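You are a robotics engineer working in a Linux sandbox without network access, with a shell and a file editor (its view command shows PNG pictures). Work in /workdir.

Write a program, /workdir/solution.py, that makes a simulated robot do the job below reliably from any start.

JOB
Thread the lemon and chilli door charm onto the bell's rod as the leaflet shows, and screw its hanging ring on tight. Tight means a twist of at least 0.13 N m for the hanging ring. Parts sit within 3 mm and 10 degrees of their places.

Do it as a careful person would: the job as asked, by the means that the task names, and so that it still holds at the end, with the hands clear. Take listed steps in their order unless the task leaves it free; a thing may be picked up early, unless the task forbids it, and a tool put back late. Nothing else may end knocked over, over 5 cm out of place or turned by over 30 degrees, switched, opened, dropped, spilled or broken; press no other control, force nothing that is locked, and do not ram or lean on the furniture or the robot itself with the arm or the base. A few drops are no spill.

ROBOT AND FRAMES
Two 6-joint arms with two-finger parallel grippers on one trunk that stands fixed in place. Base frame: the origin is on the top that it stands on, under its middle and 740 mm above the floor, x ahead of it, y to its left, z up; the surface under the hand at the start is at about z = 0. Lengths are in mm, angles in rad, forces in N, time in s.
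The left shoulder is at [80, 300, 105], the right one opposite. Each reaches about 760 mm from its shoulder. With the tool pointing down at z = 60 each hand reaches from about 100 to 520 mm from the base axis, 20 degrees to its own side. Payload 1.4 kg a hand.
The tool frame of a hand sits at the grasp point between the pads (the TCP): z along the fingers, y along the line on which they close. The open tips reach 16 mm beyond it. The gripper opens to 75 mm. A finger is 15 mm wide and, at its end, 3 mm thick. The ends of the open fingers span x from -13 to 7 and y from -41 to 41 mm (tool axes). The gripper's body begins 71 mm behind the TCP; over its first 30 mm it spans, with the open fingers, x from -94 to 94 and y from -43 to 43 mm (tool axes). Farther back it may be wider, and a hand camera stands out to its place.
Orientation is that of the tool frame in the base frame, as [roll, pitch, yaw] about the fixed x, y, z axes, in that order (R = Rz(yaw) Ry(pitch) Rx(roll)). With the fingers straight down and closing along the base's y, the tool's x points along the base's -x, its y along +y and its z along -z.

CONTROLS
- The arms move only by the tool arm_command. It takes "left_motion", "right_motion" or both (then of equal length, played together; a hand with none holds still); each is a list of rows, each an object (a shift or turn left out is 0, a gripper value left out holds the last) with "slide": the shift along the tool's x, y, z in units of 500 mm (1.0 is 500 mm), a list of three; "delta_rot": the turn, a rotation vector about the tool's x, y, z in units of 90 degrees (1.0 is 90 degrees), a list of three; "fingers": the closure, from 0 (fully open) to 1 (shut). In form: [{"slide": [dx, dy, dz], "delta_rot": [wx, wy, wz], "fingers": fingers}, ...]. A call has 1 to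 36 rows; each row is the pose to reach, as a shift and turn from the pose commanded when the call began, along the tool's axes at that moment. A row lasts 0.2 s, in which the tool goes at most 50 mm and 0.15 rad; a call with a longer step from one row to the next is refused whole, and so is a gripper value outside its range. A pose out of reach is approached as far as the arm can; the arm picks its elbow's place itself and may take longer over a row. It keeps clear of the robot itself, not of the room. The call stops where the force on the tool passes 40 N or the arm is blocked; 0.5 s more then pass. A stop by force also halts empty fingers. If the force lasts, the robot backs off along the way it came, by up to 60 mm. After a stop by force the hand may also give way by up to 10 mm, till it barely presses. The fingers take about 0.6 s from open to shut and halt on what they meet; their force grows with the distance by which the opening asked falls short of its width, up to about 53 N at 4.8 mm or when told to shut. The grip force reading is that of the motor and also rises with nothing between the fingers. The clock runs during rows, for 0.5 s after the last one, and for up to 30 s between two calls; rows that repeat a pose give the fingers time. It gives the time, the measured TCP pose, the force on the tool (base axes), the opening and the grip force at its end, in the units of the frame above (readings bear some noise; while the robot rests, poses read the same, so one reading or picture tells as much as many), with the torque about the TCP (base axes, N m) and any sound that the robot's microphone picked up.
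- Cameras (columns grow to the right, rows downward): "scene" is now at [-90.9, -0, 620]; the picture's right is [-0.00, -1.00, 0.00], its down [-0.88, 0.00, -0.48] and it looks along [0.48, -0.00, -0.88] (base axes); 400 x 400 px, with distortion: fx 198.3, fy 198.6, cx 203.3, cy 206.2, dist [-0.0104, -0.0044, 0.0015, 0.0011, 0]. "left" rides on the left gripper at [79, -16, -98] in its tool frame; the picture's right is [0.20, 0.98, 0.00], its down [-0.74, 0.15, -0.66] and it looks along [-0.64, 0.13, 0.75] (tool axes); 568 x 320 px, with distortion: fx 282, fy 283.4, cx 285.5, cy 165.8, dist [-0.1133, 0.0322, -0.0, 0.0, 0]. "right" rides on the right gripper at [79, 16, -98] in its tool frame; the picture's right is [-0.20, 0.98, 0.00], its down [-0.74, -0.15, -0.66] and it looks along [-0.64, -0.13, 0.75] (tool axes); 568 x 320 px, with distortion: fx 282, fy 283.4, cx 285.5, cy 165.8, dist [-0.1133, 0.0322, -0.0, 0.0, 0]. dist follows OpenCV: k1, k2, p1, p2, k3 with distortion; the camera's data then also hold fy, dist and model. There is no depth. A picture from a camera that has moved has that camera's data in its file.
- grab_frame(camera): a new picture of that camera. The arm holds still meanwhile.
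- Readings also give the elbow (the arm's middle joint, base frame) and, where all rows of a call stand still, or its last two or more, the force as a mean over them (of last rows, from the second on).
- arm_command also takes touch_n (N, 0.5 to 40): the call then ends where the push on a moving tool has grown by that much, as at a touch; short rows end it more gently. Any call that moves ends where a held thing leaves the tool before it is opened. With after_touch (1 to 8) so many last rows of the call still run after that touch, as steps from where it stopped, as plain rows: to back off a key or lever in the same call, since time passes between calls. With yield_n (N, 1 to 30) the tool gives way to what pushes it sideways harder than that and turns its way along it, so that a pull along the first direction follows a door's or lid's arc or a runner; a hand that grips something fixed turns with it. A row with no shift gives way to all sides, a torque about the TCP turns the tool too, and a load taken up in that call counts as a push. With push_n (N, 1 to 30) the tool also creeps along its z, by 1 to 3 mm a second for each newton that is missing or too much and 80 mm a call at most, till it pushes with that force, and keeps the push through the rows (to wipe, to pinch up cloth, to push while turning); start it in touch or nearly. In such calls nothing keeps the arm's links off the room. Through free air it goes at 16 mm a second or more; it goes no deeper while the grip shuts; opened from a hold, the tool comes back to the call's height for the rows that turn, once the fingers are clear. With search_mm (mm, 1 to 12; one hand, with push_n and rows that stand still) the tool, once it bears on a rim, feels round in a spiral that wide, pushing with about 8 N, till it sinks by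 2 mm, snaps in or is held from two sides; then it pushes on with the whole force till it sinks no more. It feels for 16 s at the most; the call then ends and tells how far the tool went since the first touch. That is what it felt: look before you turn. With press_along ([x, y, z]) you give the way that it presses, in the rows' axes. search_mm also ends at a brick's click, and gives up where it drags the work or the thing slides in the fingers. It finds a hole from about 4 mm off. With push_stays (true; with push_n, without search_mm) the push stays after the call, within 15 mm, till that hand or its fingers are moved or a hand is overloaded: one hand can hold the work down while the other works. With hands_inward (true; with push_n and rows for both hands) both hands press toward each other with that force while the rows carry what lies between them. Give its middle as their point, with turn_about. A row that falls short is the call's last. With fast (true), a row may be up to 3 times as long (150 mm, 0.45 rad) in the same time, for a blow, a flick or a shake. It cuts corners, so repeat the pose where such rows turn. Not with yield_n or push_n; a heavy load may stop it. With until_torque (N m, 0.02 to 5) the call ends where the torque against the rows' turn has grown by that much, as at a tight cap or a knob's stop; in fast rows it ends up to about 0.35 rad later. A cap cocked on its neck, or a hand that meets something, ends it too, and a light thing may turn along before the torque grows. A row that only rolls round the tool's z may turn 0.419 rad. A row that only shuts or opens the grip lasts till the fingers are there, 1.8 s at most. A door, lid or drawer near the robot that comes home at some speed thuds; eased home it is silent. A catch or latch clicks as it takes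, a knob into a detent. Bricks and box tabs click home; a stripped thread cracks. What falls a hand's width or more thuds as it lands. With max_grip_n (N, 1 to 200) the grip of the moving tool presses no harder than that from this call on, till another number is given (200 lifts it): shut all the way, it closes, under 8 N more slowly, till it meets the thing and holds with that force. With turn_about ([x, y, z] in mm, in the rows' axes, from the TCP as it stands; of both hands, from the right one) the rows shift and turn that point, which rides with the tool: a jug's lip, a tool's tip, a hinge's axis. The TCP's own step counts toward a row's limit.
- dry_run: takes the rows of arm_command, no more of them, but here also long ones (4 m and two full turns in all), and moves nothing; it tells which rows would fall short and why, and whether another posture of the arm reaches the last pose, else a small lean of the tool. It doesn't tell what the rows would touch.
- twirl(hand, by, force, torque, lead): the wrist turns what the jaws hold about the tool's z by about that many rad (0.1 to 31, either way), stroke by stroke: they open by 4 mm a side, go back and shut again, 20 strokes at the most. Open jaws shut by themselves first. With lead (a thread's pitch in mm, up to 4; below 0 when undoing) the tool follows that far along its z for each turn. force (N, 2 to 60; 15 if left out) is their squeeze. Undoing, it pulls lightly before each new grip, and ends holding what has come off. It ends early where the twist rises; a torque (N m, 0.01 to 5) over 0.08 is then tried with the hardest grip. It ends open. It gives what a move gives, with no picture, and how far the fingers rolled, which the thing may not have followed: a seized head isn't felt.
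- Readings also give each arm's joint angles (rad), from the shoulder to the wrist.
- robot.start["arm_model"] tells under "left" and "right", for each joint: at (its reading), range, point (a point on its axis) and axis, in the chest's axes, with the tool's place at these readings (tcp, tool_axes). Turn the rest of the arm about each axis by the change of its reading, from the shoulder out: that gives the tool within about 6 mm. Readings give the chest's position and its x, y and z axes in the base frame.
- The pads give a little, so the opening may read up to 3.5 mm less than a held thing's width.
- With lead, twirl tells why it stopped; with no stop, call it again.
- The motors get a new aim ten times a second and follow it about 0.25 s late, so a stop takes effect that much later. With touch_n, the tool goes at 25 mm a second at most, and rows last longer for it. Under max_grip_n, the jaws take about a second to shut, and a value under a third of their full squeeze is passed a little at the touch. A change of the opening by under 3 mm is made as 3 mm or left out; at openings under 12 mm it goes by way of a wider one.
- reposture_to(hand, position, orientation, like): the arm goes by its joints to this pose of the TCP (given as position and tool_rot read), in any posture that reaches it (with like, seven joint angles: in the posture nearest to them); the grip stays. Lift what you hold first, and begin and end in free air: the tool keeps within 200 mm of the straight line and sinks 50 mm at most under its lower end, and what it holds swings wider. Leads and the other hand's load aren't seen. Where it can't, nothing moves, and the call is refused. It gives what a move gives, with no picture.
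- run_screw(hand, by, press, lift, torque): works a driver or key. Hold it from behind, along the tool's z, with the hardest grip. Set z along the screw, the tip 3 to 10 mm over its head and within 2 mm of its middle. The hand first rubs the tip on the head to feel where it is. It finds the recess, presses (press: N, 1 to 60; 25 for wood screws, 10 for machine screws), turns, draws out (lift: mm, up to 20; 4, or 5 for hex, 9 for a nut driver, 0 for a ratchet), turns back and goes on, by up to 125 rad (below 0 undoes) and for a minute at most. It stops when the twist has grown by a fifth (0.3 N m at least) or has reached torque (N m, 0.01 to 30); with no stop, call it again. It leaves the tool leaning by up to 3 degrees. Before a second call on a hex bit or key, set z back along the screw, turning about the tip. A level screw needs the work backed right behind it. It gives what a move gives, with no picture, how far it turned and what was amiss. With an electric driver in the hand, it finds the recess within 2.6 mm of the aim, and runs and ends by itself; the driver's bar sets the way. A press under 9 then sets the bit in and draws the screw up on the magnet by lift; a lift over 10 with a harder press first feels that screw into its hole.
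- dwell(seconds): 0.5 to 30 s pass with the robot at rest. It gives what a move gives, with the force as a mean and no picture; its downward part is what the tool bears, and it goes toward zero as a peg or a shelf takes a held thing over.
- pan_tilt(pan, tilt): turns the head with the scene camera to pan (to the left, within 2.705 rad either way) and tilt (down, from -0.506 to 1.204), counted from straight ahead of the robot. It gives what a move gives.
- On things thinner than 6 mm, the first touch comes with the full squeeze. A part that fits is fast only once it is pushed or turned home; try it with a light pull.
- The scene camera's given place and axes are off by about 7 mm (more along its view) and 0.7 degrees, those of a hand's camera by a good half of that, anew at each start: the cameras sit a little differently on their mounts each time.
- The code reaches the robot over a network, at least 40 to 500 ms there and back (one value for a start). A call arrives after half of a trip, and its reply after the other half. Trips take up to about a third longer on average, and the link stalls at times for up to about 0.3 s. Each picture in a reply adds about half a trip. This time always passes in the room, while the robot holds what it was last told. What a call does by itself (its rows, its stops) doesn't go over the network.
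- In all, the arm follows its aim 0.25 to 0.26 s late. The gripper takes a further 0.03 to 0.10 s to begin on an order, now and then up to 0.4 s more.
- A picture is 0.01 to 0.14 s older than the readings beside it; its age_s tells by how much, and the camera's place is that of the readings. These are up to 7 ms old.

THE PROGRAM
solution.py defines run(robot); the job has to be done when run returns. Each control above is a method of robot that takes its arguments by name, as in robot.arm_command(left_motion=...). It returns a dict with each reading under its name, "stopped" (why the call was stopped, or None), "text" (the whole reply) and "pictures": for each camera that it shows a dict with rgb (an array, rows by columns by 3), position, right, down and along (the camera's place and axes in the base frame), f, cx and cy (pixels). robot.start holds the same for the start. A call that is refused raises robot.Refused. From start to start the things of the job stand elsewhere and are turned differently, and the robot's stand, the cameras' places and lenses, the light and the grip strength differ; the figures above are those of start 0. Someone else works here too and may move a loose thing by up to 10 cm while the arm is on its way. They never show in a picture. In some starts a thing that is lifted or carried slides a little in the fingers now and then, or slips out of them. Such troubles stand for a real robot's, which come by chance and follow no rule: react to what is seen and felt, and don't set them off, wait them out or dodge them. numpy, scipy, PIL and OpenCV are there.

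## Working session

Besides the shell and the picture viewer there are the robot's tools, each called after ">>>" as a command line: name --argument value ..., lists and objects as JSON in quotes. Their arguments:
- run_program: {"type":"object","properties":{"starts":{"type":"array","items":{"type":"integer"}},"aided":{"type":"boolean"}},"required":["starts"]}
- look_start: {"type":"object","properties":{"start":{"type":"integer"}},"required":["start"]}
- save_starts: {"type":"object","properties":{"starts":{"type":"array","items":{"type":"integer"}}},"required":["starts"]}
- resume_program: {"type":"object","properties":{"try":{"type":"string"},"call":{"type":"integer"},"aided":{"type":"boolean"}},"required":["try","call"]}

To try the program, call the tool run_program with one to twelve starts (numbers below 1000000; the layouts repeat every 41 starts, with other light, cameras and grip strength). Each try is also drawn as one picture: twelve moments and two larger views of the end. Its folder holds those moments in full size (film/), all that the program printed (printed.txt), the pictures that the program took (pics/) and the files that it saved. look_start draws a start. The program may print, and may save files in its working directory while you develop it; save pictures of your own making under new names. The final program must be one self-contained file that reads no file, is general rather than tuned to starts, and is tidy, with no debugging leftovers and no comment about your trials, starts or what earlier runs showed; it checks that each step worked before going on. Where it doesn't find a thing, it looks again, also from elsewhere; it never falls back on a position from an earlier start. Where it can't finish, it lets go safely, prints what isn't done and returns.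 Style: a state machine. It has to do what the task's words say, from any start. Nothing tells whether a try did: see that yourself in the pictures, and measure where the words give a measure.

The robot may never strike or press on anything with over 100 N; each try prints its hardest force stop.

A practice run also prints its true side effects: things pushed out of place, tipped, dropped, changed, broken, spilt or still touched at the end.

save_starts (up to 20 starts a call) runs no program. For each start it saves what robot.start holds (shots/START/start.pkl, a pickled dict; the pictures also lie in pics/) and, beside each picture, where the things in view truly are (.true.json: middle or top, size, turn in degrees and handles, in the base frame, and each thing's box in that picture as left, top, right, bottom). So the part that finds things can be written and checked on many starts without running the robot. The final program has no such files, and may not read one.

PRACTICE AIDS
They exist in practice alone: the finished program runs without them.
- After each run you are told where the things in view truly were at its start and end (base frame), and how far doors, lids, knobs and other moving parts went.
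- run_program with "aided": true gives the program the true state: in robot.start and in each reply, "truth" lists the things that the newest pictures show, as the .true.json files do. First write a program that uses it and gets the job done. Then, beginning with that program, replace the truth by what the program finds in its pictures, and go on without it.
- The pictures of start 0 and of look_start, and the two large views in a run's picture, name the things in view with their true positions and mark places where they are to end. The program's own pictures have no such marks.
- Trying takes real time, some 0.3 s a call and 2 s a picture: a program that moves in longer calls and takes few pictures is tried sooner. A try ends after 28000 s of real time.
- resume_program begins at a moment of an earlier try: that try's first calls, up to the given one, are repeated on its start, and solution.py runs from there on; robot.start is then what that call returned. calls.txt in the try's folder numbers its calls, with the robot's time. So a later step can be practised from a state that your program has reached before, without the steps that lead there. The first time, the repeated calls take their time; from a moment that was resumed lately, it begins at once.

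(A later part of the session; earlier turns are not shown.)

```bash
cd /workdir && sed -n 2385,2857p solution.py
```

```text
# ------------------------------------------------------------------------------ screwing

class Screwing:
    """Turns the threaded ring by its eye, up to a quarter of a turn at a stroke.

    The bell stands loose in the block.  Once the ring is seated, the whole charm turns with it,
    unless the bell is pressed down hard enough to hold against the twist.
    """

    TILT, OPENING, SWEEP = 50 * DEG, 45.0, 45 * DEG
    PAD = np.array([0, 0, 7.0])       # deep enough for the eye's rim not to roll off the fingers
    LIGHT_N, HARDEST_GRIP_N = 2.5, 200

    def __init__(self, rig):
        self.rig, self.room = rig, rig.room
        self.arm, self.middle = self.best_stand()
        self.azimuth = None           # the hand's, while it is at the ring
        self.idle_twist = []          # what the arm's friction alone makes the twist read
        self.run = 0.0                # how far the ring has been screwed on

    @property
    def ring(self):
        return self.room.threaded[-1]

    @property
    def chilli(self):
        return self.room.threaded[-2]

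    def eye(self):
        return mapped(self.ring.pose, EYE_MIDDLE)

    def tools(self, azimuth):
        R = tool_axes(azimuth, self.TILT)
        return pose(R, self.eye() - turned(R, self.PAD))

    def commands(self, arm, azimuth, push):
        return arm.pushing(arm.solve(self.tools(azimuth)), self.eye(), np.multiply.outer(push, -Z))

    def best_stand(self):
        """The arm, and the azimuth round which its strokes have the most room."""
        options = []
        for arm, aside in itertools.product(self.room.arms, np.arange(-20, 21, 10) * DEG):
            middle = heading(self.eye() - arm.point[0]) + aside
            azimuth = middle + np.linspace(-1.15, 1.15, 7) * self.SWEEP
            q = arm.solve(self.tools(azimuth))
            if self.room.spare(arm, q, self.OPENING, [self.ring]).min() > 0:
                pressing = self.commands(arm, azimuth, np.full(7, 16.0))
                merit = ease(arm, q).min() + ease(arm, pressing, -1).min() - abs(aside)
                options.append((merit, arm, middle))
        merit, arm, middle = max(options, key=lambda option: option[0], default=(-np.inf, 0, 0))
        if not np.isfinite(merit):
            raise Setback("neither hand has room to turn the ring")
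        return arm, middle

    def go_to(self, azimuth, shake=0.0):
        """Bring the open fingers round the ring's eye, from the given side."""
        rig, arm = self.rig, self.arm
        if not arm.way_out:
            rig.park(self.room.other(arm))
            rig.set_opening(arm, self.OPENING)
            rig.travel(arm, arm.solve(self.stand_off(azimuth)), shake=0)
            self.azimuth = azimuth
        count = int(abs(azimuth - self.azimuth) / (7.5 * DEG)) + 2
        arm.way_out = [self.stand_off(azimuth)]
        way = self.tools(np.linspace(self.azimuth, azimuth, count))
        if not rig.glide(arm, *way, mm=10, rad=0.14, shake=shake):
            raise Setback(f"the {arm.name} hand was stopped on its way to the ring")
        self.azimuth = azimuth

    def stand_off(self, azimuth):
        return shifted(self.tools(azimuth) @ pose(p=-25 * Z), 20 * Z)

    def grip_azimuth(self, way=-1):
        """From where the fingers meet the eye squarely, for a stroke in the given way (+ or -)."""
        ideal = self.middle - way * (self.SWEEP - 38 * DEG)
        return ideal + wrap(4 * (heading(self.ring.pose[:3, 0]) - ideal)) / 4

    def lies_for_tightening(self):
        """Whether the next stroke is a long one, with the fingers on the eye's faces."""
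        azimuth = self.grip_azimuth()
        return (abs(np.cos(heading(self.ring.pose[:3, 0]) - azimuth)) > 0.7
                and azimuth > self.middle + 25 * DEG)

    def sight(self):
        """Measure ring and top chilli from three sides; returns how far the charm has turned."""
        room, views = self.room, []
        before = room.yaw_of(self.chilli.pose)
        for aside in (-self.SWEEP, 0, self.SWEEP):
            self.go_to(self.middle + aside)
            views.append(self.rig.look(self.arm))
        for part, count in ((self.ring, 18), (self.chilli, 36)):
            seen = find_on_rod(views, room, part.kind, [part.pose[2, 3]],
                               np.arange(count) * 10 * DEG)
            if seen.score < (0.5 if part is self.ring else 0.3):
                raise Setback(f"the {part.kind.name} does not show at the rod's top")
            if part is self.ring:
                room.move_block(shifted(room.block, place(seen.pose - room.rod) * [1, 1, 0]))
            part.pose = seen.pose
            for view in views:
                view.hide(part.kind.shapes, part.pose)
        turn = wrap(room.yaw_of(self.chilli.pose) - before)
        for part in room.threaded[:-2]:
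            part.pose = about(place(room.rod), rot(Z, turn)) @ part.pose
        return turn

    def gap_below(self):
        """The gap between the ring's foot and the top chilli."""
        return (self.ring.pose - self.chilli.pose)[2, 3] - RING.half - self.chilli.kind.half

    def sweep(self, azimuth, pushes):
        """Turn the gripping hand to an azimuth while its push goes from one force to another."""
        count = int(max(abs(azimuth - self.azimuth) / (5 * DEG), np.ptp(pushes) / 2)) + 1
        way, push = (np.linspace(a, b, count + 1)[1:] for a, b in ((self.azimuth, azimuth), pushes))
        if not self.rig.play(self.arm, self.commands(self.arm, way, push)):
            raise Setback(f"the stroke was stopped: {self.rig.stop}")
        self.azimuth, self.arm.way_out = azimuth, [self.stand_off(azimuth)]

    def stroke(self, angle, push=LIGHT_N):
        """Grip the eye, press and turn it by an angle or as far as the arm goes.

        Returns the twist as it read at the end of the turn, and how far the charm turned along.
        """
        rig, arm, way = self.rig, self.arm, np.sign(angle)
        start = self.grip_azimuth(way)
        angle = way * min(abs(angle), self.SWEEP + way * (self.middle - start))
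        self.go_to(start, shake=0.9)
        rig.grip(arm, self.HARDEST_GRIP_N)
        try:
            if arm.width < 2:
                raise Setback("the fingers did not close on the ring")
            self.sweep(start, (0, push))
            self.sweep(start + angle, (push, push))
            twist = (arm.torque + np.cross(place(arm.tool()) - self.eye(), arm.force) / 1000)[2]
            self.sweep(start + angle, (push, 0))
        finally:
            rig.set_opening(arm, self.OPENING)
        self.run -= angle
        return twist, self.sight()


# ------------------------------------------------------------------------------ the job

class State(enum.Enum):
    SURVEY = enum.auto()              # find the big things from the head
    CALIBRATE = enum.auto()           # find the arms' errors by looking at the block
    FIND = enum.auto()                # find and measure the next part, and plan its way
    PICK = enum.auto()
    CHECK_GRASP = enum.auto()         # see how it sits in the fingers
    PASS_OVER = enum.auto()           # give a chilli that lay rolled over to the other hand
    LAY_DOWN = enum.auto()            # put it where it can be taken better
    LINE_UP = enum.auto()
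    THREAD = enum.auto()
    CHECK = enum.auto()               # see how it sits on the rod
    PUSH_DOWN = enum.auto()           # free a part that is stuck above its seat
    STRAIGHTEN = enum.auto()          # turn the threaded chillies as the leaflet shows them
    RUN_DOWN = enum.auto()            # screw the ring down till it is seated
    TIGHTEN = enum.auto()
    SQUARE_UP = enum.auto()           # turn the charm on till it faces as it did
    REVIEW = enum.auto()              # see how the chillies have ended up
    RECOVER = enum.auto()
    GIVE_UP = enum.auto()
    CLEAR = enum.auto()               # take the hands away
    DONE = enum.auto()


class Job:
    """The state machine.  Each state is a method that returns the next state."""

    HEAD_POSES = [(0, 1.07), (0.25, 1.0), (-0.25, 1.0), (0, 0.85)]
    MOST_SETBACKS, MOST_STRAIGHTENINGS, MOST_STROKES, MOST_REVIEWS = 24, 20, 30, 4
    MOST_ASKEW = 5 * DEG
    SLACKS = 0, 0.35, 0.7, 1, 1.3, 2, 2.6, 3.2, 3.8

    def __init__(self, robot):
        self.rig = Rig(robot)
        self.room, self.scout = self.rig.room, Scout(self.rig)
        self.hands = Hands(self.rig, self.scout)
        self.count = 0                # steps whose part has been seen in its place
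        self.setbacks = 0             # failures and detours since the last progress
        self.straightenings = self.reviews = 0
        self.failed = None            # the state that met the last setback
        self.last_seen = None         # where the present part was laid down or lost
        self.planner = self.part = self.reach = self.descent = self.screwing = None
        self.purpose = None           # the state for which the present grip is meant
        self.facing = None            # the top chilli's yaw to end with; None till screwing begins
        self.tight = False
        self.remarks = []

    def run(self):
        state = State.SURVEY
        while state is not State.DONE:
            try:
                state = getattr(self, state.name.lower())()
            except Setback as setback:
                print(f"{state.name}: {setback}")
                self.setbacks += setback.weight
                if state is not State.RECOVER:
                    self.failed = state
                state = State.RECOVER
            if self.setbacks > self.MOST_SETBACKS:
                self.setbacks, state = 0, State.GIVE_UP

    @property
    def step(self):
        return STEPS[self.count]

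    def survey(self):
        """A first look tells where the arms may go; for the second they are out of the way."""
        rig, room = self.rig, self.room
        if self.setbacks:
            rig.turn_head(*self.HEAD_POSES[self.setbacks % len(self.HEAD_POSES)])
        if room.block is None:
            find_furniture(rig.look_from_head(), room, rig.rng)
        for arm in room.arms:
            rig.park(arm)
        find_furniture(rig.look_from_head(), room, rig.rng)
        if (room.board is None or room.tray is None) and self.setbacks < 3:
            raise Setback("the board or the tray is not in sight")
        return State.CALIBRATE

    def calibrate(self):
        rig, room, sightings = self.rig, self.room, []
        for arm in room.arms:
            rig.park(room.other(arm))
            sightings += filter(None, [sight_fingers(rig, arm)])
            visited, wanted = [], len(sightings) + 6
            while len(sightings) < wanted:
                q = block_viewpoint(rig, arm, visited)
                if q is None or len(visited) == 14:
                    raise Setback(f"the {arm.name} hand's camera does not find the block")
                visited.append(q)
                rig.travel(arm, q)
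                sightings += filter(None, [sight_block(rig, arm)])
                if len(sightings) > wanted - 6:
                    misfits = calibrate(room, sightings)
        if np.median(misfits) > 8:
            raise Setback("the sightings of the block do not agree")
        views = [s.view for s in sightings if s.q is not None]
        for s in sightings:
            if s.q is not None:
                s.view.pose, s.view.spread = s.arm.tool(s.q) @ s.arm.lens, View.SPREAD
        refine_furniture(views, room, rig.rng)
        self.setbacks = room.caution = 0
        return State.FIND

    def find(self):
        room, kind = self.room, self.step.kind
        if self.planner is None or self.planner.step is not self.step:
            self.planner = Planner(room, self.step)
        planner = self.planner
        home = room.tray if kind in CHILLIES else room.board
        near = place(room.block if home is None else home)
        parts = self.scout.search(kind, near if self.last_seen is None else self.last_seen)
        parts.sort(key=lambda part: -planner.pick_for_rod(part)[0])
        for part in parts:
            self.part = self.scout.inspect(part)
            self.reach = planner.pick_for_rod(self.part)[1]
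            # After two failures the straight way and the detours take turns.
            if self.reach and len(planner.failures_at(self.part)) % 4 < 2:
                self.purpose = State.LINE_UP
                return State.PICK
            detours = {State.PASS_OVER: planner.picks_for_passing,
                       State.LAY_DOWN: planner.picks_for_table}
            for slack, self.purpose in itertools.product(self.SLACKS, detours):
                for _, self.reach in detours[self.purpose](self.part, slack):
                    if self.rig.permits(self.reach):
                        return State.PICK
        raise Setback(f"no {kind.name} can be taken as it lies", weight=2)

    def pick(self):
        try:
            self.hands.pick(self.part, self.reach)
        except Setback:
            self.planner.failures.append(self.reach)
            raise
        return State.CHECK_GRASP

    def check_grasp(self):
        """A part that doesn't show well is taken anew; failing that, both cameras try for it."""
        shows = self.hands.measure_grasp(self.reach.arm)
        if self.purpose is State.LINE_UP and not shows and self.setbacks < 12:
            return State.LAY_DOWN
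        return self.purpose

    def pass_over(self):
        way, reach = self.planner.passing(self.reach.arm, self.rig.rng)
        try:
            self.hands.pass_over(way, reach)
        finally:
            if reach.arm.load:
                self.reach, self.purpose = reach, State.LAY_DOWN
        return State.CHECK_GRASP

    def lay_down(self):
        arm, part, planner = self.reach.arm, self.part, self.planner
        _, reach = planner.set_down(arm, part, inverse(arm.grasp), self.reach.width,
                                    planner.rest_places(part))
        if reach:
            self.hands.lay_down(reach)
        else:
            self.hands.put_away(arm)
        self.last_seen = place(part.pose)
        self.setbacks += 1
        return State.FIND

    def line_up(self):
        arm = self.reach.arm
        self.descent = self.planner.descent(arm, inverse(arm.grasp), self.reach.width, 0.01)
        if self.descent.top is None:
            return State.LAY_DOWN
        self.hands.line_up(arm, self.descent)
        return State.THREAD

    def thread(self):
        self.hands.thread(self.reach.arm, self.descent)
        if self.screwing:
            self.screwing.run, self.facing = 0.0, None
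        return State.CHECK

    def check(self):
        room, step = self.room, self.step
        seen = self.scout.inspect_rod(step, self.reach.arm)
        if seen is None:
            room.threaded.pop()
            room.seen[:], self.last_seen = False, place(room.rod)
            raise Setback(f"the {step.kind.name} is not on the rod")
        self.part = room.threaded[-1] = seen
        if seen.pose[2, 3] > step.seat + 5 + self.setbacks / 6:
            return State.PUSH_DOWN
        self.count, self.last_seen = self.count + 1, None
        if step.kind is RING:
            return State.STRAIGHTEN if self.facing is None else State.RUN_DOWN
        self.setbacks = room.caution = 0
        askew = abs(self.turn_wanted(step, seen)) > self.MOST_ASKEW
        return State.STRAIGHTEN if askew else State.FIND

    def turn_wanted(self, step, part):
        if step.yaw is None:
            return 0.0
        return wrap(step.yaw + step.drift - self.room.yaw_of(part.pose))

    def push_down(self):
        reach = self.planner.regrip(self.part)
        if reach is None:
            raise Setback(f"the {self.part.kind.name} can't be reached on the rod")
        self.hands.push_down(reach)
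        self.setbacks += 1
        return State.CHECK

    def straighten(self):
        """Nudge the lowest chilli that is askew; those above it may ride along."""
        onward = State.FIND if self.count < len(STEPS) else State.RUN_DOWN
        self.straightenings += 1
        if self.straightenings > self.MOST_STRAIGHTENINGS:
            return onward
        for step, part in self.scout.inspect_chillies(self.reach.arm):
            turn = np.clip(self.turn_wanted(step, part), -35 * DEG, 35 * DEG)
            if abs(turn) > self.MOST_ASKEW:
                self.hands.nudge(*plan_nudge(self.room, part, turn))
                part.pose = part.pose @ pose(rot(Z, turn))
                return State.STRAIGHTEN
        return onward

    def run_down(self):
        screwing = self.screwing = self.screwing or Screwing(self.rig)
        screwing.sight()
        if self.facing is None:
            self.facing = self.room.yaw_of(screwing.chilli.pose) - STEPS[-2].drift
        for _ in range(self.MOST_STROKES):
            twist, turn = screwing.stroke(-np.pi)
            if turn > -12 * DEG:
                screwing.idle_twist.append(twist)
            elif screwing.run > 4 * np.pi or screwing.gap_below() < 1.5:
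                return State.TIGHTEN
            else:
                for _ in range(4):
                    screwing.stroke(np.pi)
                raise Setback("the ring bound before it was down")
        raise Setback("the ring does not run down its thread")

    def tighten(self):
        screwing = self.screwing
        for push in (15, 18, 20):
            for _ in range(3):
                if not screwing.lies_for_tightening():
                    screwing.stroke(-np.pi, 0.5)
            twist, turn = screwing.stroke(-np.pi, push)
            twist -= np.median(screwing.idle_twist or [0.12])
            if turn < -15 * DEG and twist > 1.3 * TIGHT_NM:
                self.tight = True
                return State.SQUARE_UP
        raise Setback(f"the ring took a twist of only {twist:.2f} N m")

    def square_up(self):
        screwing = self.screwing
        if not screwing.arm.way_out:
            screwing.sight()
        for strokes in range(10):
            turn = wrap(self.facing - self.room.yaw_of(screwing.chilli.pose))
            if abs(turn) < (2 + strokes / 4) * DEG:
                return State.REVIEW
            screwing.stroke(turn - 2 * np.pi * (turn > 20 * DEG), 0.5)
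        raise Setback("the charm does not turn to face as it did")

    def review(self):
        """The chillies don't always creep alike; the charm is then turned to share that out."""
        stack = self.scout.inspect_chillies(self.screwing.arm)
        turns = np.array([wrap(step.yaw - self.room.yaw_of(part.pose)) for step, part in stack])
        worst, shared = np.abs(turns).max(), (turns.min() + turns.max()) / 2
        self.reviews += 1
        if worst > self.MOST_ASKEW and abs(shared) > 2.5 * DEG and self.reviews < self.MOST_REVIEWS:
            self.facing = self.room.yaw_of(self.screwing.chilli.pose) + shared
            return State.SQUARE_UP
        if worst > TURN_TOLERANCE:
            self.remarks.append(f"a chilli is turned {worst / DEG:.0f} degrees from its place")
        return State.CLEAR

    def recover(self):
        """Get the hands out of close quarters, and go on from what is in them and on the rod."""
        rig, room = self.rig, self.room
        if self.failed in (State.SURVEY, State.CALIBRATE):
            return State.SURVEY
        for arm in room.arms:
            if arm.load and arm.width < (7 if self.failed is State.THREAD else 2):
                self.note_loss(arm)
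            rig.withdraw(arm)
        for arm in room.arms:
            if arm.load and arm.width > arm.held_width - 4 and self.setbacks % 3:
                return State.CHECK_GRASP
            if arm.load:
                self.hands.put_away(arm)
                self.last_seen = place(self.part.pose)
        if self.tight:
            return State.SQUARE_UP
        self.count = min(self.count, len(STEPS) - 1)
        return State.CHECK if len(room.threaded) > self.count else State.FIND

    def note_loss(self, arm):
        """A part that slipped out lies anywhere below, or on the rod if it was lost over it."""
        self.last_seen = place(arm.tool() @ arm.grasp) * [1, 1, 0]
        self.room.seen[:] = False
        if norm(self.last_seen - place(self.room.rod)) < 12:
            self.rig.set_opening(arm, arm.held_width + LET_GO + 1)
            self.hands.hand_over_to_rod(arm)
        arm.load = None

    def give_up(self):
        for arm in 3 * self.room.arms:
            if arm.load:
                with contextlib.suppress(Setback):
                    self.hands.put_away(arm)
        self.remarks += [f"step {number}, the {step.kind.name}, is not on the rod"
                         for number, step in enumerate(STEPS, 1)
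                         if number > len(self.room.threaded)]
        self.remarks.append("the charm may be askew" if self.tight else "the ring is not tight")
        return State.CLEAR

    def clear(self):
        for arm in self.room.arms if self.room.block is not None else []:
            try:
                self.rig.park(arm)
            except Setback as setback:
                self.remarks.append(f"a hand may not be clear: {setback}")
        for remark in dict.fromkeys(self.remarks):
            print("Not done:", remark)
        if not self.remarks:
            print("The charm is threaded and its ring is tight.")
        return State.DONE


def run(robot):
    Job(robot).run()
```

```bash
cd /workdir && sed -n 495,530p solution.py; sed -n 1885,1935p solution.py; ls runs | tail -30
```

```text
LEMON = Kind("lemon", [Shape(yellow, [lathe(*[(22.65 * np.cos(a) ** 0.85, 25.7 * np.sin(a))
                                              for a in np.linspace(-1.38, 1.38, 17)])])],
             mouths(shade, 3.7, 23.8), balls_along(-3 * Z, 3 * Z, 22.5, 2),
             np.array([[0, 0, 0, 22.6]]), 25.0,
             resting((25, 0, 0), (24, 50, 0), (22.4, 90, 0)), True)
CHILLIES = GREEN, RED = chilli("green chilli", green), chilli("red chilli", red)
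RING = Kind("hanging ring", [Shape(brass, [lathe((7.45, -6.5), (7.45, 7.2))] + tube(EYE)[1:-1])],
            [], np.vstack([[[0, 0, 0, 7.6]], EYE[1:-2:2]]),
            np.vstack([[[0, 0, 0, 7.2]], EYE[1:-2:2]]), 6.5,
            resting((8.4, 100, 0), (8.6, 78, 0), (14, 120, 0), (11, 105, 45), (11, 105, -45),
                    (6.5, 0, 0)), False)
KINDS = [LEMON, RED, GREEN, RING, BEAD]

# The leaflet's steps: the part, the height at which its middle comes to rest on the rod, and for
# a chilli its turn about the rod, as the leaflet's view from above shows it.  The drift is how far
# the part then turns clockwise till the ring is tight: a chilli creeps, the ring runs its thread.
Step = namedtuple("Step", "kind seat yaw drift", defaults=(None, 0.0))
STEPS = [Step(BEAD, 68.0), Step(LEMON, 101.0),
         Step(GREEN, 133.0, 1.5 * DEG, 2 * DEG), Step(RED, 147.0, 170 * DEG, 2 * DEG),
         Step(GREEN, 161.0, 16 * DEG, 2 * DEG), Step(RED, 175.0, 187.5 * DEG, 2 * DEG),
         Step(GREEN, 189.0, -8.5 * DEG, 5 * DEG), Step(RING, 205.5, drift=1545 * DEG)]
TIGHT_NM, TURN_TOLERANCE = 0.13, 10 * DEG
FLIP, HALF_TURN = pose(rot(X, np.pi)), pose(rot(Z, np.pi))


def look_alikes(kind, count):
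    """Turns of a part that change nothing; count is the number of spins for a round one."""
    if not kind.round:
        return np.array([np.eye(4), HALF_TURN][:1 + (kind is RING)])
    spins = pose(rot(Z, np.arange(count) * 2 * np.pi / count))
    return np.concatenate([spins, spins @ FLIP])


class Part:
    def __init__(self, kind, T, score=0.0):
        self.kind, self.pose, self.score = kind, T, score
        return self.room.spare(arm, arm.solve(tools), width, [part], carried, self.slack)

    def tip_in_sight(self, arm, tools):
        """A merit from 0 down for how well the hand's camera sees the rod's tip past the parts."""
        gap = sight_gap(place(tools @ arm.lens), mapped(self.room.rod, (ROD_TOP - 4) * Z),
                        np.vstack([part.balls() for part in self.room.threaded]))
        return np.where(gap > 0.5, -2 * ramp(gap, 4, 0.5), -np.inf)

    def descent(self, arm, grip, width, leeway=LEEWAY):
        """The best way down the rod with a grip; the ring's eye had best end as it is drawn."""
        step = self.step
        yaws = np.arange(24) * 15 * DEG if step.yaw is None else np.array([step.yaw])
        top = ROD_TOP + TIP_GAP + self.kind.half
        full = top - step.seat
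        depths = np.linspace(0, full, int(full / 12) + 2)
        tops = self.room.on_rod(top, yaws + step.drift)
        tools = shifted((tops @ grip)[:, None], -depths[:, None] * Z)
        q = arm.solve(tools)
        along = np.minimum.accumulate(ease(arm, q, leeway), axis=1) - 1.2 * np.abs(q[:, :1, 5])
        if self.kind is RING:
            as_drawn = (np.abs(np.sin(yaws)) < 0.1) & (arm.leeway(q).min(axis=1) > 0.12)
            along += self.tip_in_sight(arm, tools[:, :1]) - 2.5 * ~as_drawn[:, None]
        needed = np.argmax(full - depths <= (0 if self.kind is RING else MOST_FALL))
        best = Descent(-np.inf, None, 0.0)
        for (k,) in best_first(along[:, needed], 3):
            free = np.isfinite(along[k]) & (self.gap(arm, tools[k], width + LET_GO) > 0)
            last = np.argmin(np.r_[free, False]) - 1
            merit = along[k, last] - (full - depths[last]) / 30
            if last >= needed and merit > best.merit:
                best = Descent(merit, tops[k], depths[last])
        return best

    def regrip(self, part):
        """A way to take a part that is stuck on the rod and bring it to its seat; else None."""
        yaws = self.room.yaw_of(part.pose) + np.arange(24 if self.kind.round else 1) * 15 * DEG
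        heights = [ROD_TOP + TIP_GAP + self.kind.half, part.pose[2, 3], self.step.seat]
        frames = np.array([self.room.on_rod(heights, yaw) for yaw in yaws])
        tools = frames[:, None] @ self.grips.tool[:, None]
        merit = np.array([ease(arm, arm.solve(tools)).min(axis=-1) - self.grips.cost
                          for arm in self.room.arms])
        for a, f, g in best_first(merit, 60):
            arm, way, width = self.room.arms[a], tools[f, g], self.grips.width[g]
            if self.gap(arm, straight_line(way[0], way[2], 12, 1), width + LET_GO, part).min() > 0:
                return Reach(arm, frames[f, 1], way, width, width + LET_GO)
        return None

    def way_down(self, arm, part, frame, tool, width):
        """A free way to the part as it would lie at frame; None if there is none."""
        own = moved_balls(frame, self.kind.balls)
        goals = shifted(tool, np.arange(5)[:, None] * unit(Z - tool[2, 1] * tool[:3, 1]))
        free = self.gap(arm, goals, width + 5, part) > 0
071_start634
071_start635
071_start636
071_start637
071_start663
072_start627
073_start638
073_start639
073_start640
073_start641
073_start642
073_start643
073_start644
073_start645
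073_start646
073_start647
073_start668
073_start709
074_start648
074_start649
074_start650
074_start651
074_start652
074_start653
074_start654
074_start655
074_start656
074_start657
074_start658
074_start659
```

```bash
cd /workdir && ls -t dev | head -60; cat mk.sh; cat build.py; ls runs/074_start655; cat runs/074_start655/printed.txt | head -30
```

```text
ends.png
S.py
z7.py
m.png
z4.py
z6.py
z5.py
snaps.pkl
S15.py
z3.py
z2.py
z1.py
jr.py
m2.py
y3.py
y2.py
y1.py
ringyaw.py
drag2.py
stk.py
drag.py
e62.py
v440.png
x_inject.py
e61.py
v534.png
ends.py
t56.py
t55.txt
mc.pkl
t55.py
t54.py
e60.py
t53.py
t52.py
t51.py
t50.py
v425.png
v.png
hooks.py
e1.py
t44.py
t43.py
t42.py
t41.py
t40.py
t39.py
t38.pkl
t38.py
t37.py
t36.py
t35.py
t34.py
t33.py
t32.py
t31.py
t30.py
__pycache__
t29.py
t28.py
#!/bin/sh
# dev build; optional argument: the RESUME tuple
cd /workdir; { echo "RESUME=${1:-None}"; tail -n +2 dev/j.py; } > dev/jr.py; python build.py jr; python -c "import solution"
import glob,sys
def source(): return '\n\n\n'.join(open(f).read().strip('\n') for f in sorted(glob.glob('/workdir/src/*.py')))+'\n'
if __name__=='__main__':
    s=source(); open('/workdir/dev/S.py','w').write(s)
    if len(sys.argv)>1:
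        if sys.argv[1]=='final': open('/workdir/solution.py','w').write(s)
        else: open('/workdir/solution.py','w').write(s+'\n\n'+open('/workdir/dev/hooks.py').read()+'\n\n'+open(f'/workdir/dev/{sys.argv[1]}.py').read())
calls.txt
film
film.png
pics
printed.txt
solution.py
PICK: the right arm was stopped: stopped in row 5 (right hand): the held thing left the tool; the commanded pose is now the measured one
PICK: the red chilli is not where it lay
The charm is threaded and its ring is tight.
```

```bash
cd /workdir && cat src/88_ring.py | sed -n 80,145p; grep -n "DEV\|#D" src/90_job.py | head -40; for d in runs/06[5-9]* runs/07[0-2]*; do echo $d $(wc -l < $d/printed.txt); done | tail -70 | column -c 200
```

```text
        azimuth = self.grip_azimuth()
        return (abs(np.cos(heading(self.ring.pose[:3, 0]) - azimuth)) > 0.7
                and azimuth > self.middle + 25 * DEG)

    def sight(self):
        """Measure ring and top chilli from three sides; returns how far the charm has turned."""
        room, views = self.room, []
        before = room.yaw_of(self.chilli.pose)
        for aside in (-self.SWEEP, 0, self.SWEEP):
            self.go_to(self.middle + aside)
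            views.append(self.rig.look(self.arm))
        for part, count in ((self.ring, 18), (self.chilli, 36)):
            seen = find_on_rod(views, room, part.kind, [part.pose[2, 3]],
                               np.arange(count) * 10 * DEG)
            if seen.score < (0.5 if part is self.ring else 0.3):
                raise Setback(f"the {part.kind.name} does not show at the rod's top")
            if part is self.ring:
                room.move_block(shifted(room.block, place(seen.pose - room.rod) * [1, 1, 0]))
            part.pose = seen.pose
            for view in views:
                view.hide(part.kind.shapes, part.pose)
        turn = wrap(room.yaw_of(self.chilli.pose) - before)
        for part in room.threaded[:-2]:
            part.pose = about(place(room.rod), rot(Z, turn)) @ part.pose
        return turn

    def gap_below(self):
        """The gap between the ring's foot and the top chilli."""
        return (self.ring.pose - self.chilli.pose)[2, 3] - RING.half - self.chilli.kind.half

    def sweep(self, azimuth, pushes):
        """Turn the gripping hand to an azimuth while its push goes from one force to another."""
        count = int(max(abs(azimuth - self.azimuth) / (5 * DEG), np.ptp(pushes) / 2)) + 1
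        way, push = (np.linspace(a, b, count + 1)[1:] for a, b in ((self.azimuth, azimuth), pushes))
        if not self.rig.play(self.arm, self.commands(self.arm, way, push)):
            raise Setback(f"the stroke was stopped: {self.rig.stop}")
        self.azimuth, self.arm.way_out = azimuth, [self.stand_off(azimuth)]

    def stroke(self, angle, push=LIGHT_N):
        """Grip the eye, press and turn it by an angle or as far as the arm goes.

        Returns the twist as it read at the end of the turn, and how far the charm turned along.
        """
        rig, arm, way = self.rig, self.arm, np.sign(angle)
        start = self.grip_azimuth(way)
        angle = way * min(abs(angle), self.SWEEP + way * (self.middle - start))
        self.go_to(start, shake=0.9)
        rig.grip(arm, self.HARDEST_GRIP_N)
        try:
            if arm.width < 2:
                raise Setback("the fingers did not close on the ring")
            self.sweep(start, (0, push))
            self.sweep(start + angle, (push, push))
            twist = (arm.torque + np.cross(place(arm.tool()) - self.eye(), arm.force) / 1000)[2]
            self.sweep(start + angle, (push, 0))
        finally:
            rig.set_opening(arm, self.OPENING)
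        self.run -= angle
        return twist, self.sight()bash: column: command not found
```

```bash
cd /workdir && cat dev/ringyaw.py; echo ------; cat dev/hooks.py; echo ------; cat dev/j.py; echo -----; for d in runs/06[0-9]* runs/07[0-2]*; do echo -n "$(basename $d):$(wc -l < $d/printed.txt) "; done
```

```text
import glob,re,numpy as np,sys
w=lambda a:(a+180)%360-180
for f in sorted(glob.glob(f'runs/{sys.argv[1]}*/dev.txt')):
    rows=[];st=[]
    for l in open(f):
        m=re.search(r'^   ring .*\| (\S+) (\S+) \S+ \[(.*)\] (\S+)',l)
        if m and m[4]!='None': rows.append(w(float(m[2])-float(m[4]))); st.append(None)
        m=re.search(r'= stroke \[(.*)\] twist (\S+) w',l)
        if m and st: st[-1]=(m[1].split(),m[2])
    if len(rows)<8: continue
    r=np.unwrap(np.radians(rows))*180/np.pi
    k=[i for i,s in enumerate(st) if s and len(s[0])>1 and float(s[0][1])>10]
    if not k: continue
    k=k[0]
    print(f[5:-8],f'start {rows[0]:.0f} end {rows[-1]:.0f} total {r[-1]-r[0]:.0f} tightening {r[k]-r[k-1]:.0f} twist {st[k][1]} after {r[-1]-r[k]:.0f}')
------
import re, pickle, time, traceback, sys
np.set_printoptions(precision=2, suppress=True, linewidth=170)
import builtins
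def print(*a,**k):
    with open('dev.txt','a') as f: builtins.print(*a,file=f)
    if a and re.match('The charm|calls|Traceback',str(a[0])): builtins.print(*a)
class Recorder:
    def __init__(s, robot): s._r=robot; s.start=robot.start; s.Refused=robot.Refused; s.log=[]; s.truth={}; s.t=0; s.base=0; s.last=[]; s.reply={}; s.see(robot.start)
    def see(s, r):
        s.t=r.get('t',s.t)
        if r.get('truth'): s.last=r['truth']
    def __getattr__(s, n):
        f=getattr(s._r,n)
        def g(**k):
            r=f(**k); s.log.append((n,k,{a:b for a,b in r.items() if a not in('text',) or n!='arm_command' or r.get('stopped') or 'sound' in b or 'heard' in b})); s.see(r); s.reply=r
            if re.search('thud|crack|click|heard|sound',r.get('text','')): print('   HEARD',len(s.log)+s.base,re.findall('.{0,40}(?:thud|crack|click|heard|sound).{0,40}',r['text'])[:1])
            return r
        return g
    def th(s,name): return [t for t in s.last if t['name']==name]
    def ths(s,*names): return ' | '.join(f"{t['name'].split()[-1]} {t['centre']} y{t['yaw']} t{t['tilt']}" for n in names for t in s.th(n))
    def save(s):
        for n,k,x in s.log:
            for p in (x.get('pictures') or {}).values():
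                if n=='grab_frame' and p['rgb'].ndim==3: p['rgb']=cv2.imencode('.jpg',p['rgb'],[cv2.IMWRITE_JPEG_QUALITY,98,cv2.IMWRITE_JPEG_SAMPLING_FACTOR,cv2.IMWRITE_JPEG_SAMPLING_FACTOR_444])[1]
            if n!='grab_frame': x.pop('pictures',None)
        pickle.dump(dict(start=s.start,log=s.log),open('log.pkl','wb'))
def recorded(f):
    def run(robot):
        r=Recorder(robot); t=time.time()
        try: f(r)
        except Exception: print(traceback.format_exc()[-1500:])
        finally: r.save(); print('calls',len(r.log),'t',r.t,'real',round(time.time()-t),'cpu',round(time.process_time()))
    return run
NAMES={'coal bead':'coal bead','lemon':'resin lemon','green chilli':'resin chilli','red chilli':'resin chilli','hanging ring':'hanging ring'}
CENTRE={'coal bead':[0,0,0],'lemon':[0,0,0],'green chilli':[3.6,2.,0],'red chilli':[3.6,2.,0],'hanging ring':[0,0,14.6]}
def versus(robot,kind,T):
    c=mapped(T,CENTRE[kind.name]); ts=robot.th(NAMES[kind.name]) if hasattr(robot,'last') else []
    if not ts: return f'{kind.name[:5]} {c.round(0)} ?'
    t=min(ts,key=lambda t:norm(c-t['centre'])); s=f"{kind.name[:5]} {c.round(0)} err {(c-t['centre']).round(1)} tilt {angle_between(T[:3,2],Z)/DEG:.0f}/{t['tilt']}"
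    return s+('' if kind.round else f" yaw {wrap(heading(T[:3,0])-t['yaw']*DEG)/DEG:.0f}")
def azt(T): return f"az{wrap(heading(T[:3,1])-np.pi/2)/DEG:.0f} t{np.arctan2(-T[2,0],-T[2,2])/DEG:.0f} r{np.arcsin(T[2,1])/DEG:.0f}"
def snapshot(rig,tag,extra=None):
    P=lambda p:(p.kind.name,p.pose,p.score); room=rig.room
    d=dict(extra=extra,start=rig.first,gains=rig.gains,room={k:getattr(room,k) for k in('block','rod','board','tray','leaflet','seen')},loose=[P(p) for p in room.loose],threaded=[P(p) for p in room.threaded],
           arms=[dict(cal=a.calibration,load=a.load and P(a.load),**{k:getattr(a,k) for k in('aim','read','q','width','grasp','held_width','way_out')}) for a in rig.arms])
    pickle.dump(d,open(f'state_{tag}.pkl','wb'))
def restore(robot,f,base=0):
    d=pickle.load(open(f,'rb')); robot.start=d['start']; robot.base=base; rig=Rig(robot); rig.first=d['start']; rig.extra=d.get('extra'); K={k.name:k for k in KINDS}; P=lambda p:Part(K[p[0]],p[1],p[2])
    vars(rig.room).update(d['room']); rig.room.loose=[P(p) for p in d['loose']]; rig.room.threaded=[P(p) for p in d['threaded']]
    for a,s in zip(rig.arms,d['arms']): a.set_calibration(s.pop('cal')); l=s.pop('load'); a.load=l and P(l); vars(a).update(s)
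    rig.room.choose_parking()
    return rig
def quick(robot,k):
    rig=Rig(robot); rig.first=robot.start; room=rig.room; import json,glob
    T={t['name']:t for f in glob.glob(f'/workdir/shots/{k}/pics/*.true.json') for t in json.load(open(f))['things']}
    F=lambda n:pose(rot(Z,T[n]['yaw']*DEG),[*T[n]['centre'][:2],0])
    room.block=room.rod=F('threading block'); room.board=F('lemon board'); room.tray=F('chilli tray'); room.leaflet=F('charm leaflet')
    for a,c in zip(rig.arms,pickle.load(open(f'/workdir/dev/cal_start{k}.pkl','rb'))): a.set_calibration(c)
    return rig
def draw(view,items,at=None,r=None,px=400,gam=.8):
    im=(255*np.clip(view.image*.6,0,1)**gam).astype(np.uint8); im[view.hidden>0]=im[view.hidden>0]*[1,.8,1]
    c=view.pixels(np.array(at,float)); rr=r*view.scale(np.array(at,float)); k=px/(2*rr); o=c-rr
    im=cv2.warpAffine(im,np.array([[k,0,(.5-o[0])*k-.5],[0,k,(.5-o[1])*k-.5]]),(px,px),flags=cv2.INTER_CUBIC)
    for shapes,T in items:
        for sh in shapes:
            p,u,n=view.outline(sh,T)
            if not len(p): continue
            m,c=view.edges(u,n,sh.colour,2)
            for a,cc,mm in zip((u-o+.5)*k-.5,c,m): cv2.circle(im,tuple(int(v) for v in np.rint(a*4)),3,(0,255,255) if cc>.25 and abs(mm)<1.2 else (255,0,255),-1,cv2.LINE_AA,2)
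    return np.ascontiguousarray(im[::-1,::-1,::-1])
SHEET=[]
def sheet(ims,label='',cols=6):
    for im in ims: cv2.putText(im,f'{len(SHEET)} {label}',(3,13),0,.45,(0,0,255),1); SHEET.append(im)
    o=SHEET+[SHEET[0]*0]*(-len(SHEET)%cols)
    for j in range(0,len(o),24): cv2.imwrite(f'sheet{j//24}.png',np.vstack([np.hstack(o[i:i+cols]) for i in range(j,min(j+24,len(o)),cols)]))
def watch(cls,name,after):
    f=getattr(cls,name)
    def g(s,*a,**k):
        try: r=f(s,*a,**k)
        except Setback as e:
            try: after(s,None,*a,**k)
            except Exception: pass
            raise
        after(s,r,*a,**k); return r
    setattr(cls,name,g)
_fit=fit; LASTFIT=[]
def fit(bodies,views,*a): LASTFIT[:]=[*views,*bodies]; return _fit(bodies,views,*a)
def _sight(s,r,arm,*a):
    own,side,part,rod=LASTFIT; tip=mapped(rod.pose,ROD_TOP*Z); k=arm.load.kind
    print('   sight',f'{part.support:.2f} {rod.support:.2f}',part.matched.round(),rod.matched.round(),'miss',(mapped(part.pose,-k.half*Z)-tip).round(1),'lean',(part.pose[:2,2]/DEG).round(1),'tip',tip.round(1))
    if r is None or min(part.support,rod.support)<.7: sheet([draw(v,[(b.shapes,b.pose) for b in(part,rod)],(tip+place(part.pose))/2,55 if k in(GREEN,RED) else 45,280) for v in(own,side)],k.name[:5])
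watch(Hands,'sight_on_rod',_sight)
_hb=Hands.held_body; HB=[]
def held_body(s,*a): HB.append(_hb(s,*a)); return HB[-1]
Hands.held_body=held_body
_mg=Hands.measure_grasp
def measure_grasp(s,arm):
    HB.clear(); r=_mg(s,arm); m=max(b.support for b in HB)
    if m<.62: print('   grasp support',arm.load.kind.name,round(m,2))
    return r
Hands.measure_grasp=measure_grasp
------
RESUME=None   # (try, tag, call)
import os
def _log(job,name):
    f=getattr(Job,name)
    def g(s):
        R=s.rig.robot; t,c=R.t,time.process_time()
        try: r=f(s)
        except Setback as e:
            if name=='find': snapshot(s.rig,len(R.log)+R.base,dict(state='FIND',arm=s.reach and s.reach.arm.name,**{k:getattr(s,k) for k in('count','facing','tight','last_seen')}))
            print(f'{R.t:5.0f} #{len(R.log)+R.base} {name} FAILED',*[f'{a.name[0]} w{a.width} F{a.force} q{a.q}' for a in s.rig.arms if s.rig.stop and a.name in s.rig.stop],{k:v for k,v in R.reply.items() if 'sound' in k or 'heard' in k} or ''); raise
        room=s.room; x=''
        if name=='calibrate': x=f'{place(room.block)} '+' '.join(str((a.calibration[:6]/DEG).round(1)) for a in room.arms)+f' board {room.board is not None and place(room.board).round()} tray {room.tray is not None and place(room.tray).round()} leaf {place(room.leaflet).round()}'
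        if name=='find': q=s.reach; x=f'{versus(R,s.part.kind,s.part.pose)} {s.part.score:.2f} {q.arm.name} {azt(q.way[-1])} w{q.width:.0f}+{q.opening-q.width:.0f}'
        if name in('check_grasp','pass_over'): a=s.reach.arm; x=f'w {a.width} {versus(R,s.part.kind,a.tool()@a.grasp)}'
        if name=='line_up' and r is State.THREAD: x=f'{azt(s.reach.arm.tool())} depth {s.descent.depth:.0f}'
        if name=='check': p=room.threaded[-1]; x=f'{versus(R,p.kind,p.pose)} {p.score:.2f} z {p.pose[2,3]:.1f} yaw {room.yaw_of(p.pose)/DEG:.1f} {R.ths("bell rod")}'
        print(f'{R.t:5.0f} #{len(R.log)+R.base} {name} [{R.t-t:.0f}s cpu {time.process_time()-c:.0f}] {x}')
        if name in('calibrate','check','run_down','tighten','lay_down','find'):
            tag=len(R.log)+R.base; snapshot(s.rig,tag,dict(state='FIND' if name=='find' else r.name,arm=s.reach and s.reach.arm.name,**{k:getattr(s,k) for k in('count','facing','tight','last_seen')}))
        return r
    setattr(Job,name,g)
for _s in State:
    if _s is not State.DONE: _log(Job,_s.name.lower())
def _ring(s,r):
    R=s.rig.robot; t=(R.th('hanging ring') or [None])[0]; C=sorted(R.th('resin chilli'),key=lambda t:-t['centre'][2]); B=(R.th('bell rod') or [None])[0]
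    print(f'   ring {s.ring.pose[2,3]-6.5:.1f} gap {s.gap_below():.1f} yaw {heading(s.ring.pose[:3,0])/DEG:.0f} xy {place(s.ring.pose)[:2].round(1)} chilli {heading(s.chilli.pose[:3,0])/DEG:.0f} turn {r and round(r/DEG)} {SC[-2:]}',*(['|',t['foot_top_z'][0],t['yaw'],t['tilt'],[int(c['yaw']) for c in C],B and B['yaw']] if t else []))
watch(Screwing,'sight',_ring)
watch(Screwing,'stroke',lambda s,r,*a:print(f'   = stroke {np.round(a,2)} twist {r and round(r[0],2)} w {WID}',WID.clear() or ''))
WID=[]; watch(Screwing,'sweep',lambda s,r,*a:WID.extend(([] if WID else [f'az{(s.azimuth-s.middle)/DEG:.0f}'])+[s.arm.width]))
def _stack(s,r,*a):
    R=s.rig.robot; C=sorted(R.th('resin chilli'),key=lambda t:t['centre'][2]); b=heading(s.room.block[:3,0])/DEG
    print('   stack',[round(wrap(s.room.yaw_of(p.pose)-st.yaw)/DEG) for st,p in r or []],SC[-5:],'true',[round(wrap((c['yaw']+2-b)*DEG-st.yaw)/DEG) for c,st in zip([c for c in C if c['centre'][2]>120],STEPS[2:7])],R.ths('hanging ring'))
watch(Scout,'inspect_chillies',_stack)
watch(Hands,'nudge',lambda s,r,arm,way:print('   nudge',arm.name,azt(way[3]),mapped(way[3],12*Z).round()))
_fr=find_on_rod
def find_on_rod(views,room,kind,heights,yaws):
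    p=_fr(views,room,kind,heights,yaws)
    if len(heights)>1 or p is None or p.score<.42: sheet([draw(view,[(kind.shapes,p.pose)] if p else [],mapped(room.rod,heights[0]*Z),62,280) for view in views],f'{kind.name[:5]} {p and round(p.score,2)}')
    SC.append(p and round(float(p.score),2))
    return p
SC=[]
_bf=best_fit
def best_fit(kind,guesses,views,*a):
    p=_bf(kind,guesses,views,*a)
    if len(views)>1 and (kind is RING or p.score<.75 or p.roll()): sheet([draw(v,[(kind.shapes,p.pose)],p.balls()[:,:3].mean(0),55 if kind in CHILLIES else 40,280) for v in views[-2:]],f'insp {p.score:.2f}')
    return p
@recorded
def run(robot):
    if not RESUME: job=Job(robot); job.rig.first=robot.start; exec(open('/workdir/dev/x.py').read() if os.path.exists('/workdir/dev/x.py') else '',dict(globals(),job=job)); return job.run()
    rig=restore(robot,f'/workdir/runs/{RESUME[0]}/state_{RESUME[1]}.pkl',RESUME[2]); job=Job(robot); job.rig=rig; job.room=rig.room; job.scout=Scout(rig); job.hands=Hands(rig,job.scout)
    d=dict(rig.extra or {}); d.update(RESUME[3] if len(RESUME)>3 else {}); first=State[d.pop('state')]; a=d.pop('arm'); job.reach=a and Reach(rig.arms[a=='right'],None,None,None,None); vars(job).update(d)
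    if first in(State.TIGHTEN,State.SQUARE_UP): job.screwing=Screwing(rig); rig.withdraw(job.screwing.arm); job.screwing.sight()
    job.survey=lambda:first
    if os.path.exists('/workdir/dev/x.py'): exec(open('/workdir/dev/x.py').read(),dict(globals(),job=job))
    job.run()
-----
060_start431:2 060_start433:3 060_start436:1 060_start440:1 060_start447:1 060_start454:1 060_start534:2 060_start537:2 061_start440:2 062_start538:4 062_start539:3 062_start540:1 062_start541:1 062_start542:1 062_start543:4 062_start544:2 062_start545:1 062_start546:2 062_start547:3 062_start575:1 062_start578:1 063_start549:1 063_start550:1 063_start551:1 063_start552:1 063_start553:1 063_start554:1 063_start555:1 063_start556:3 063_start557:1 063_start558:2 063_start559:1 063_start560:1 064_start553:2 065_start553:2 066_start537:2 067_start553:2 067_start558:2 067_start561:2 067_start562:2 067_start563:2 067_start564:2 067_start565:2 067_start566:2 067_start567:2 067_start568:2 067_start577:2 067_start581:2 068_start576:2 068_start579:2 068_start580:2 068_start581:2 068_start587:2 068_start589:2 068_start590:2 068_start594:2 068_start597:2 068_start598:2 068_start601:2 068_start609:2 069_start615:3 069_start616:1 069_start617:2 069_start618:4 069_start619:2 069_start620:1 069_start621:2 069_start622:3 069_start623:2 069_start624:1 069_start625:2 069_start626:2 070_start622:2 071_start627:29 071_start628:2 071_start629:1 071_start630:3 071_start631:2 071_start632:2 071_start633:1 071_start634:1 071_start635:4 071_start636:1 071_start637:1 071_start663:6 072_start627:1 
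```

```bash
cd /workdir && python dev/ringyaw.py 0 | tail -90; ls dev/x.py
```

```text
041_start251 start 149 end 43 total -1546 tightening -57 twist 0.51 after 0
041_start254 start 119 end 27 total -1532 tightening -46 twist 0.45 after 0
041_start263 start 150 end 46 total -1544 tightening -73 twist 0.59 after 0
041_start265 start 119 end 12 total -1547 tightening -64 twist 0.48 after 0
041_start266 start 164 end 63 total -1541 tightening -70 twist 0.44 after 0
041_start268 start 150 end 38 total -1552 tightening -59 twist 0.47 after 0
041_start270 start 147 end -4 total -1591 tightening -83 twist 0.32 after -47
041_start271 start 131 end 9 total -1562 tightening -78 twist 0.49 after -20
041_start272 start 152 end 41 total -1551 tightening -72 twist 0.46 after 0
041_start273 start 150 end 43 total -1547 tightening -67 twist 0.45 after 0
041_start278 start 118 end 10 total -1548 tightening -60 twist 0.51 after -1
042_start315 start 133 end 25 total -1548 tightening -54 twist 0.33 after -1
042_start316 start 119 end -5 total -1564 tightening -81 twist 0.52 after -27
042_start317 start 136 end 38 total -1538 tightening -68 twist 0.35 after -1
042_start318 start 132 end 26 total -1546 tightening -58 twist 0.42 after 0
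042_start320 start 134 end 22 total -1552 tightening -57 twist 0.37 after 0
042_start321 start 147 end 46 total -1541 tightening -73 twist 0.53 after 0
042_start322 start 119 end 17 total -1542 tightening -51 twist 0.5 after 0
042_start323 start 150 end 50 total -1540 tightening -64 twist 0.39 after 0
042_start324 start 143 end 48 total -1535 tightening -74 twist 0.56 after 1
042_start325 start 121 end 8 total -1553 tightening -66 twist 0.48 after -1
042_start326 start 105 end -4 total -1549 tightening -62 twist 0.52 after 0
042_start327 start 150 end 50 total -1540 tightening -62 twist 0.39 after 0
048_start324 start 146 end 43 total -1543 tightening -72 twist 0.47 after 1
048_start334 start 122 end 20 total -1542 tightening -50 twist 0.43 after 0
048_start335 start 147 end 21 total -1566 tightening -75 twist 0.34 after -26
048_start336 start 133 end 27 total -1546 tightening -70 twist 0.57 after 0
048_start337 start 147 end 46 total -1541 tightening -68 twist 0.42 after -1
048_start338 start -119 end 135 total -1546 tightening -70 twist 0.4 after -1
048_start339 start 135 end 32 total -1543 tightening -60 twist 0.43 after 0
048_start340 start -138 end 113 total -1549 tightening -53 twist 0.65 after 0
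048_start341 start -118 end 144 total -1538 tightening -68 twist 0.38 after 0
048_start342 start 105 end -4 total -1549 tightening -65 twist 0.4 after 0
048_start343 start -132 end 119 total -1549 tightening -55 twist 0.46 after -1
049_start331 start 105 end -25 total -1570 tightening -67 twist 0.46 after 0
049_start344 start 144 end 55 total -1529 tightening -72 twist 0.37 after 0
049_start345 start 133 end 24 total -1549 tightening -61 twist 0.38 after 0
049_start346 start -45 end -152 total -1547 tightening -57 twist 0.43 after 1
049_start347 start 120 end 27 total -1533 tightening -44 twist 0.3 after -1
049_start348 start 165 end 65 total -1540 tightening -56 twist 0.4 after -1
049_start368 start 152 end 44 total -1548 tightening -69 twist 0.44 after 0
049_start369 start 120 end 18 total -1542 tightening -53 twist 0.5 after 0
049_start370 start 133 end 17 total -1556 tightening -75 twist 0.31 after -28
049_start371 start 148 end 36 total -1552 tightening -61 twist 0.48 after 0
049_start373 start 134 end 35 total -1539 tightening -73 twist 0.52 after -1
049_start374 start 150 end 40 total -1550 tightening -56 twist 0.37 after 1
055_start384 start -132 end 118 total -1550 tightening -51 twist 0.42 after -1
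055_start425 start -136 end 118 total -1546 tightening -51 twist 0.38 after 0
055_start426 start 149 end 57 total -1532 tightening -67 twist 0.41 after -1
055_start427 start 149 end 31 total -1558 tightening -69 twist 0.42 after 0
055_start428 start 130 end 25 total -1545 tightening -55 twist 0.49 after 0
055_start429 start 132 end 21 total -1551 tightening -60 twist 0.5 after 0
055_start430 start 166 end 88 total -1518 tightening -66 twist 0.43 after -1
055_start466 start -130 end 120 total -1550 tightening -55 twist 0.45 after 0
055_start469 start 131 end 29 total -1542 tightening -53 twist 0.49 after -1
056_start425 start 118 end 16 total -1542 tightening -52 twist 0.41 after 0
060_start431 start 118 end 11 total -1547 tightening -64 twist 0.56 after 1
060_start433 start 134 end 46 total -1528 tightening -40 twist 0.45 after 0
060_start436 start 152 end 47 total -1545 tightening -62 twist None after -3
060_start447 start 151 end 57 total -1534 tightening -63 twist 0.35 after 1
060_start454 start 103 end 8 total -1535 tightening -54 twist 0.33 after 0
060_start534 start 118 end 1 total -1557 tightening -79 twist 0.4 after -33
060_start537 start -45 end -153 total -1548 tightening -54 twist 0.45 after 0
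061_start440 start -61 end -174 total -1553 tightening -1 twist None after -65
066_start537 start -45 end -156 total -1551 tightening -63 twist 0.67 after 0
067_start553 start 166 end 67 total -1539 tightening -58 twist 0.35 after 0
067_start558 start 106 end 2 total -1544 tightening -80 twist 0.37 after -31
067_start561 start 105 end 10 total -1535 tightening -50 twist 0.37 after -1
067_start562 start 99 end -7 total -1546 tightening -65 twist 0.69 after 0
067_start563 start 105 end -9 total -1554 tightening -86 twist 0.5 after -27
067_start564 start 105 end -5 total -1550 tightening -64 twist 0.45 after -1
067_start565 start 106 end 5 total -1541 tightening -61 twist 0.39 after 1
067_start566 start 131 end 21 total -1550 tightening -62 twist 0.62 after 1
067_start567 start 149 end 47 total -1542 tightening -69 twist 0.45 after 0
067_start568 start 102 end -4 total -1546 tightening -58 twist 0.31 after -1
067_start577 start 105 end -5 total -1550 tightening -59 twist 0.42 after 0
067_start581 start -18 end -124 total -1546 tightening -68 twist 0.45 after -1
068_start576 start 105 end 2 total -1543 tightening -62 twist 0.63 after 0
068_start579 start 106 end -43 total -1589 tightening -75 twist 0.62 after -23
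068_start580 start 120 end 12 total -1548 tightening -60 twist 0.42 after -1
068_start581 start -75 end -176 total -1541 tightening -51 twist 0.5 after 0
068_start587 start -118 end 140 total -1542 tightening -73 twist 0.37 after 1
068_start589 start 104 end 2 total -1542 tightening -53 twist 0.45 after -1
068_start590 start -76 end 168 total -1556 tightening -61 twist 0.45 after -1
068_start594 start 149 end 45 total -1544 tightening -57 twist 0.58 after -1
068_start597 start 147 end 54 total -1533 tightening -70 twist 0.31 after -1
068_start598 start 151 end 56 total -1535 tightening -68 twist 0.37 after -1
068_start601 start 101 end 4 total -1537 tightening -54 twist 0.41 after 1
068_start609 start 101 end -4 total -1545 tightening -69 twist 0.49 after 1
070_start622 start -74 end -178 total -1544 tightening -58 twist 0.39 after -1ls: cannot access 'dev/x.py': No such file or directory
```

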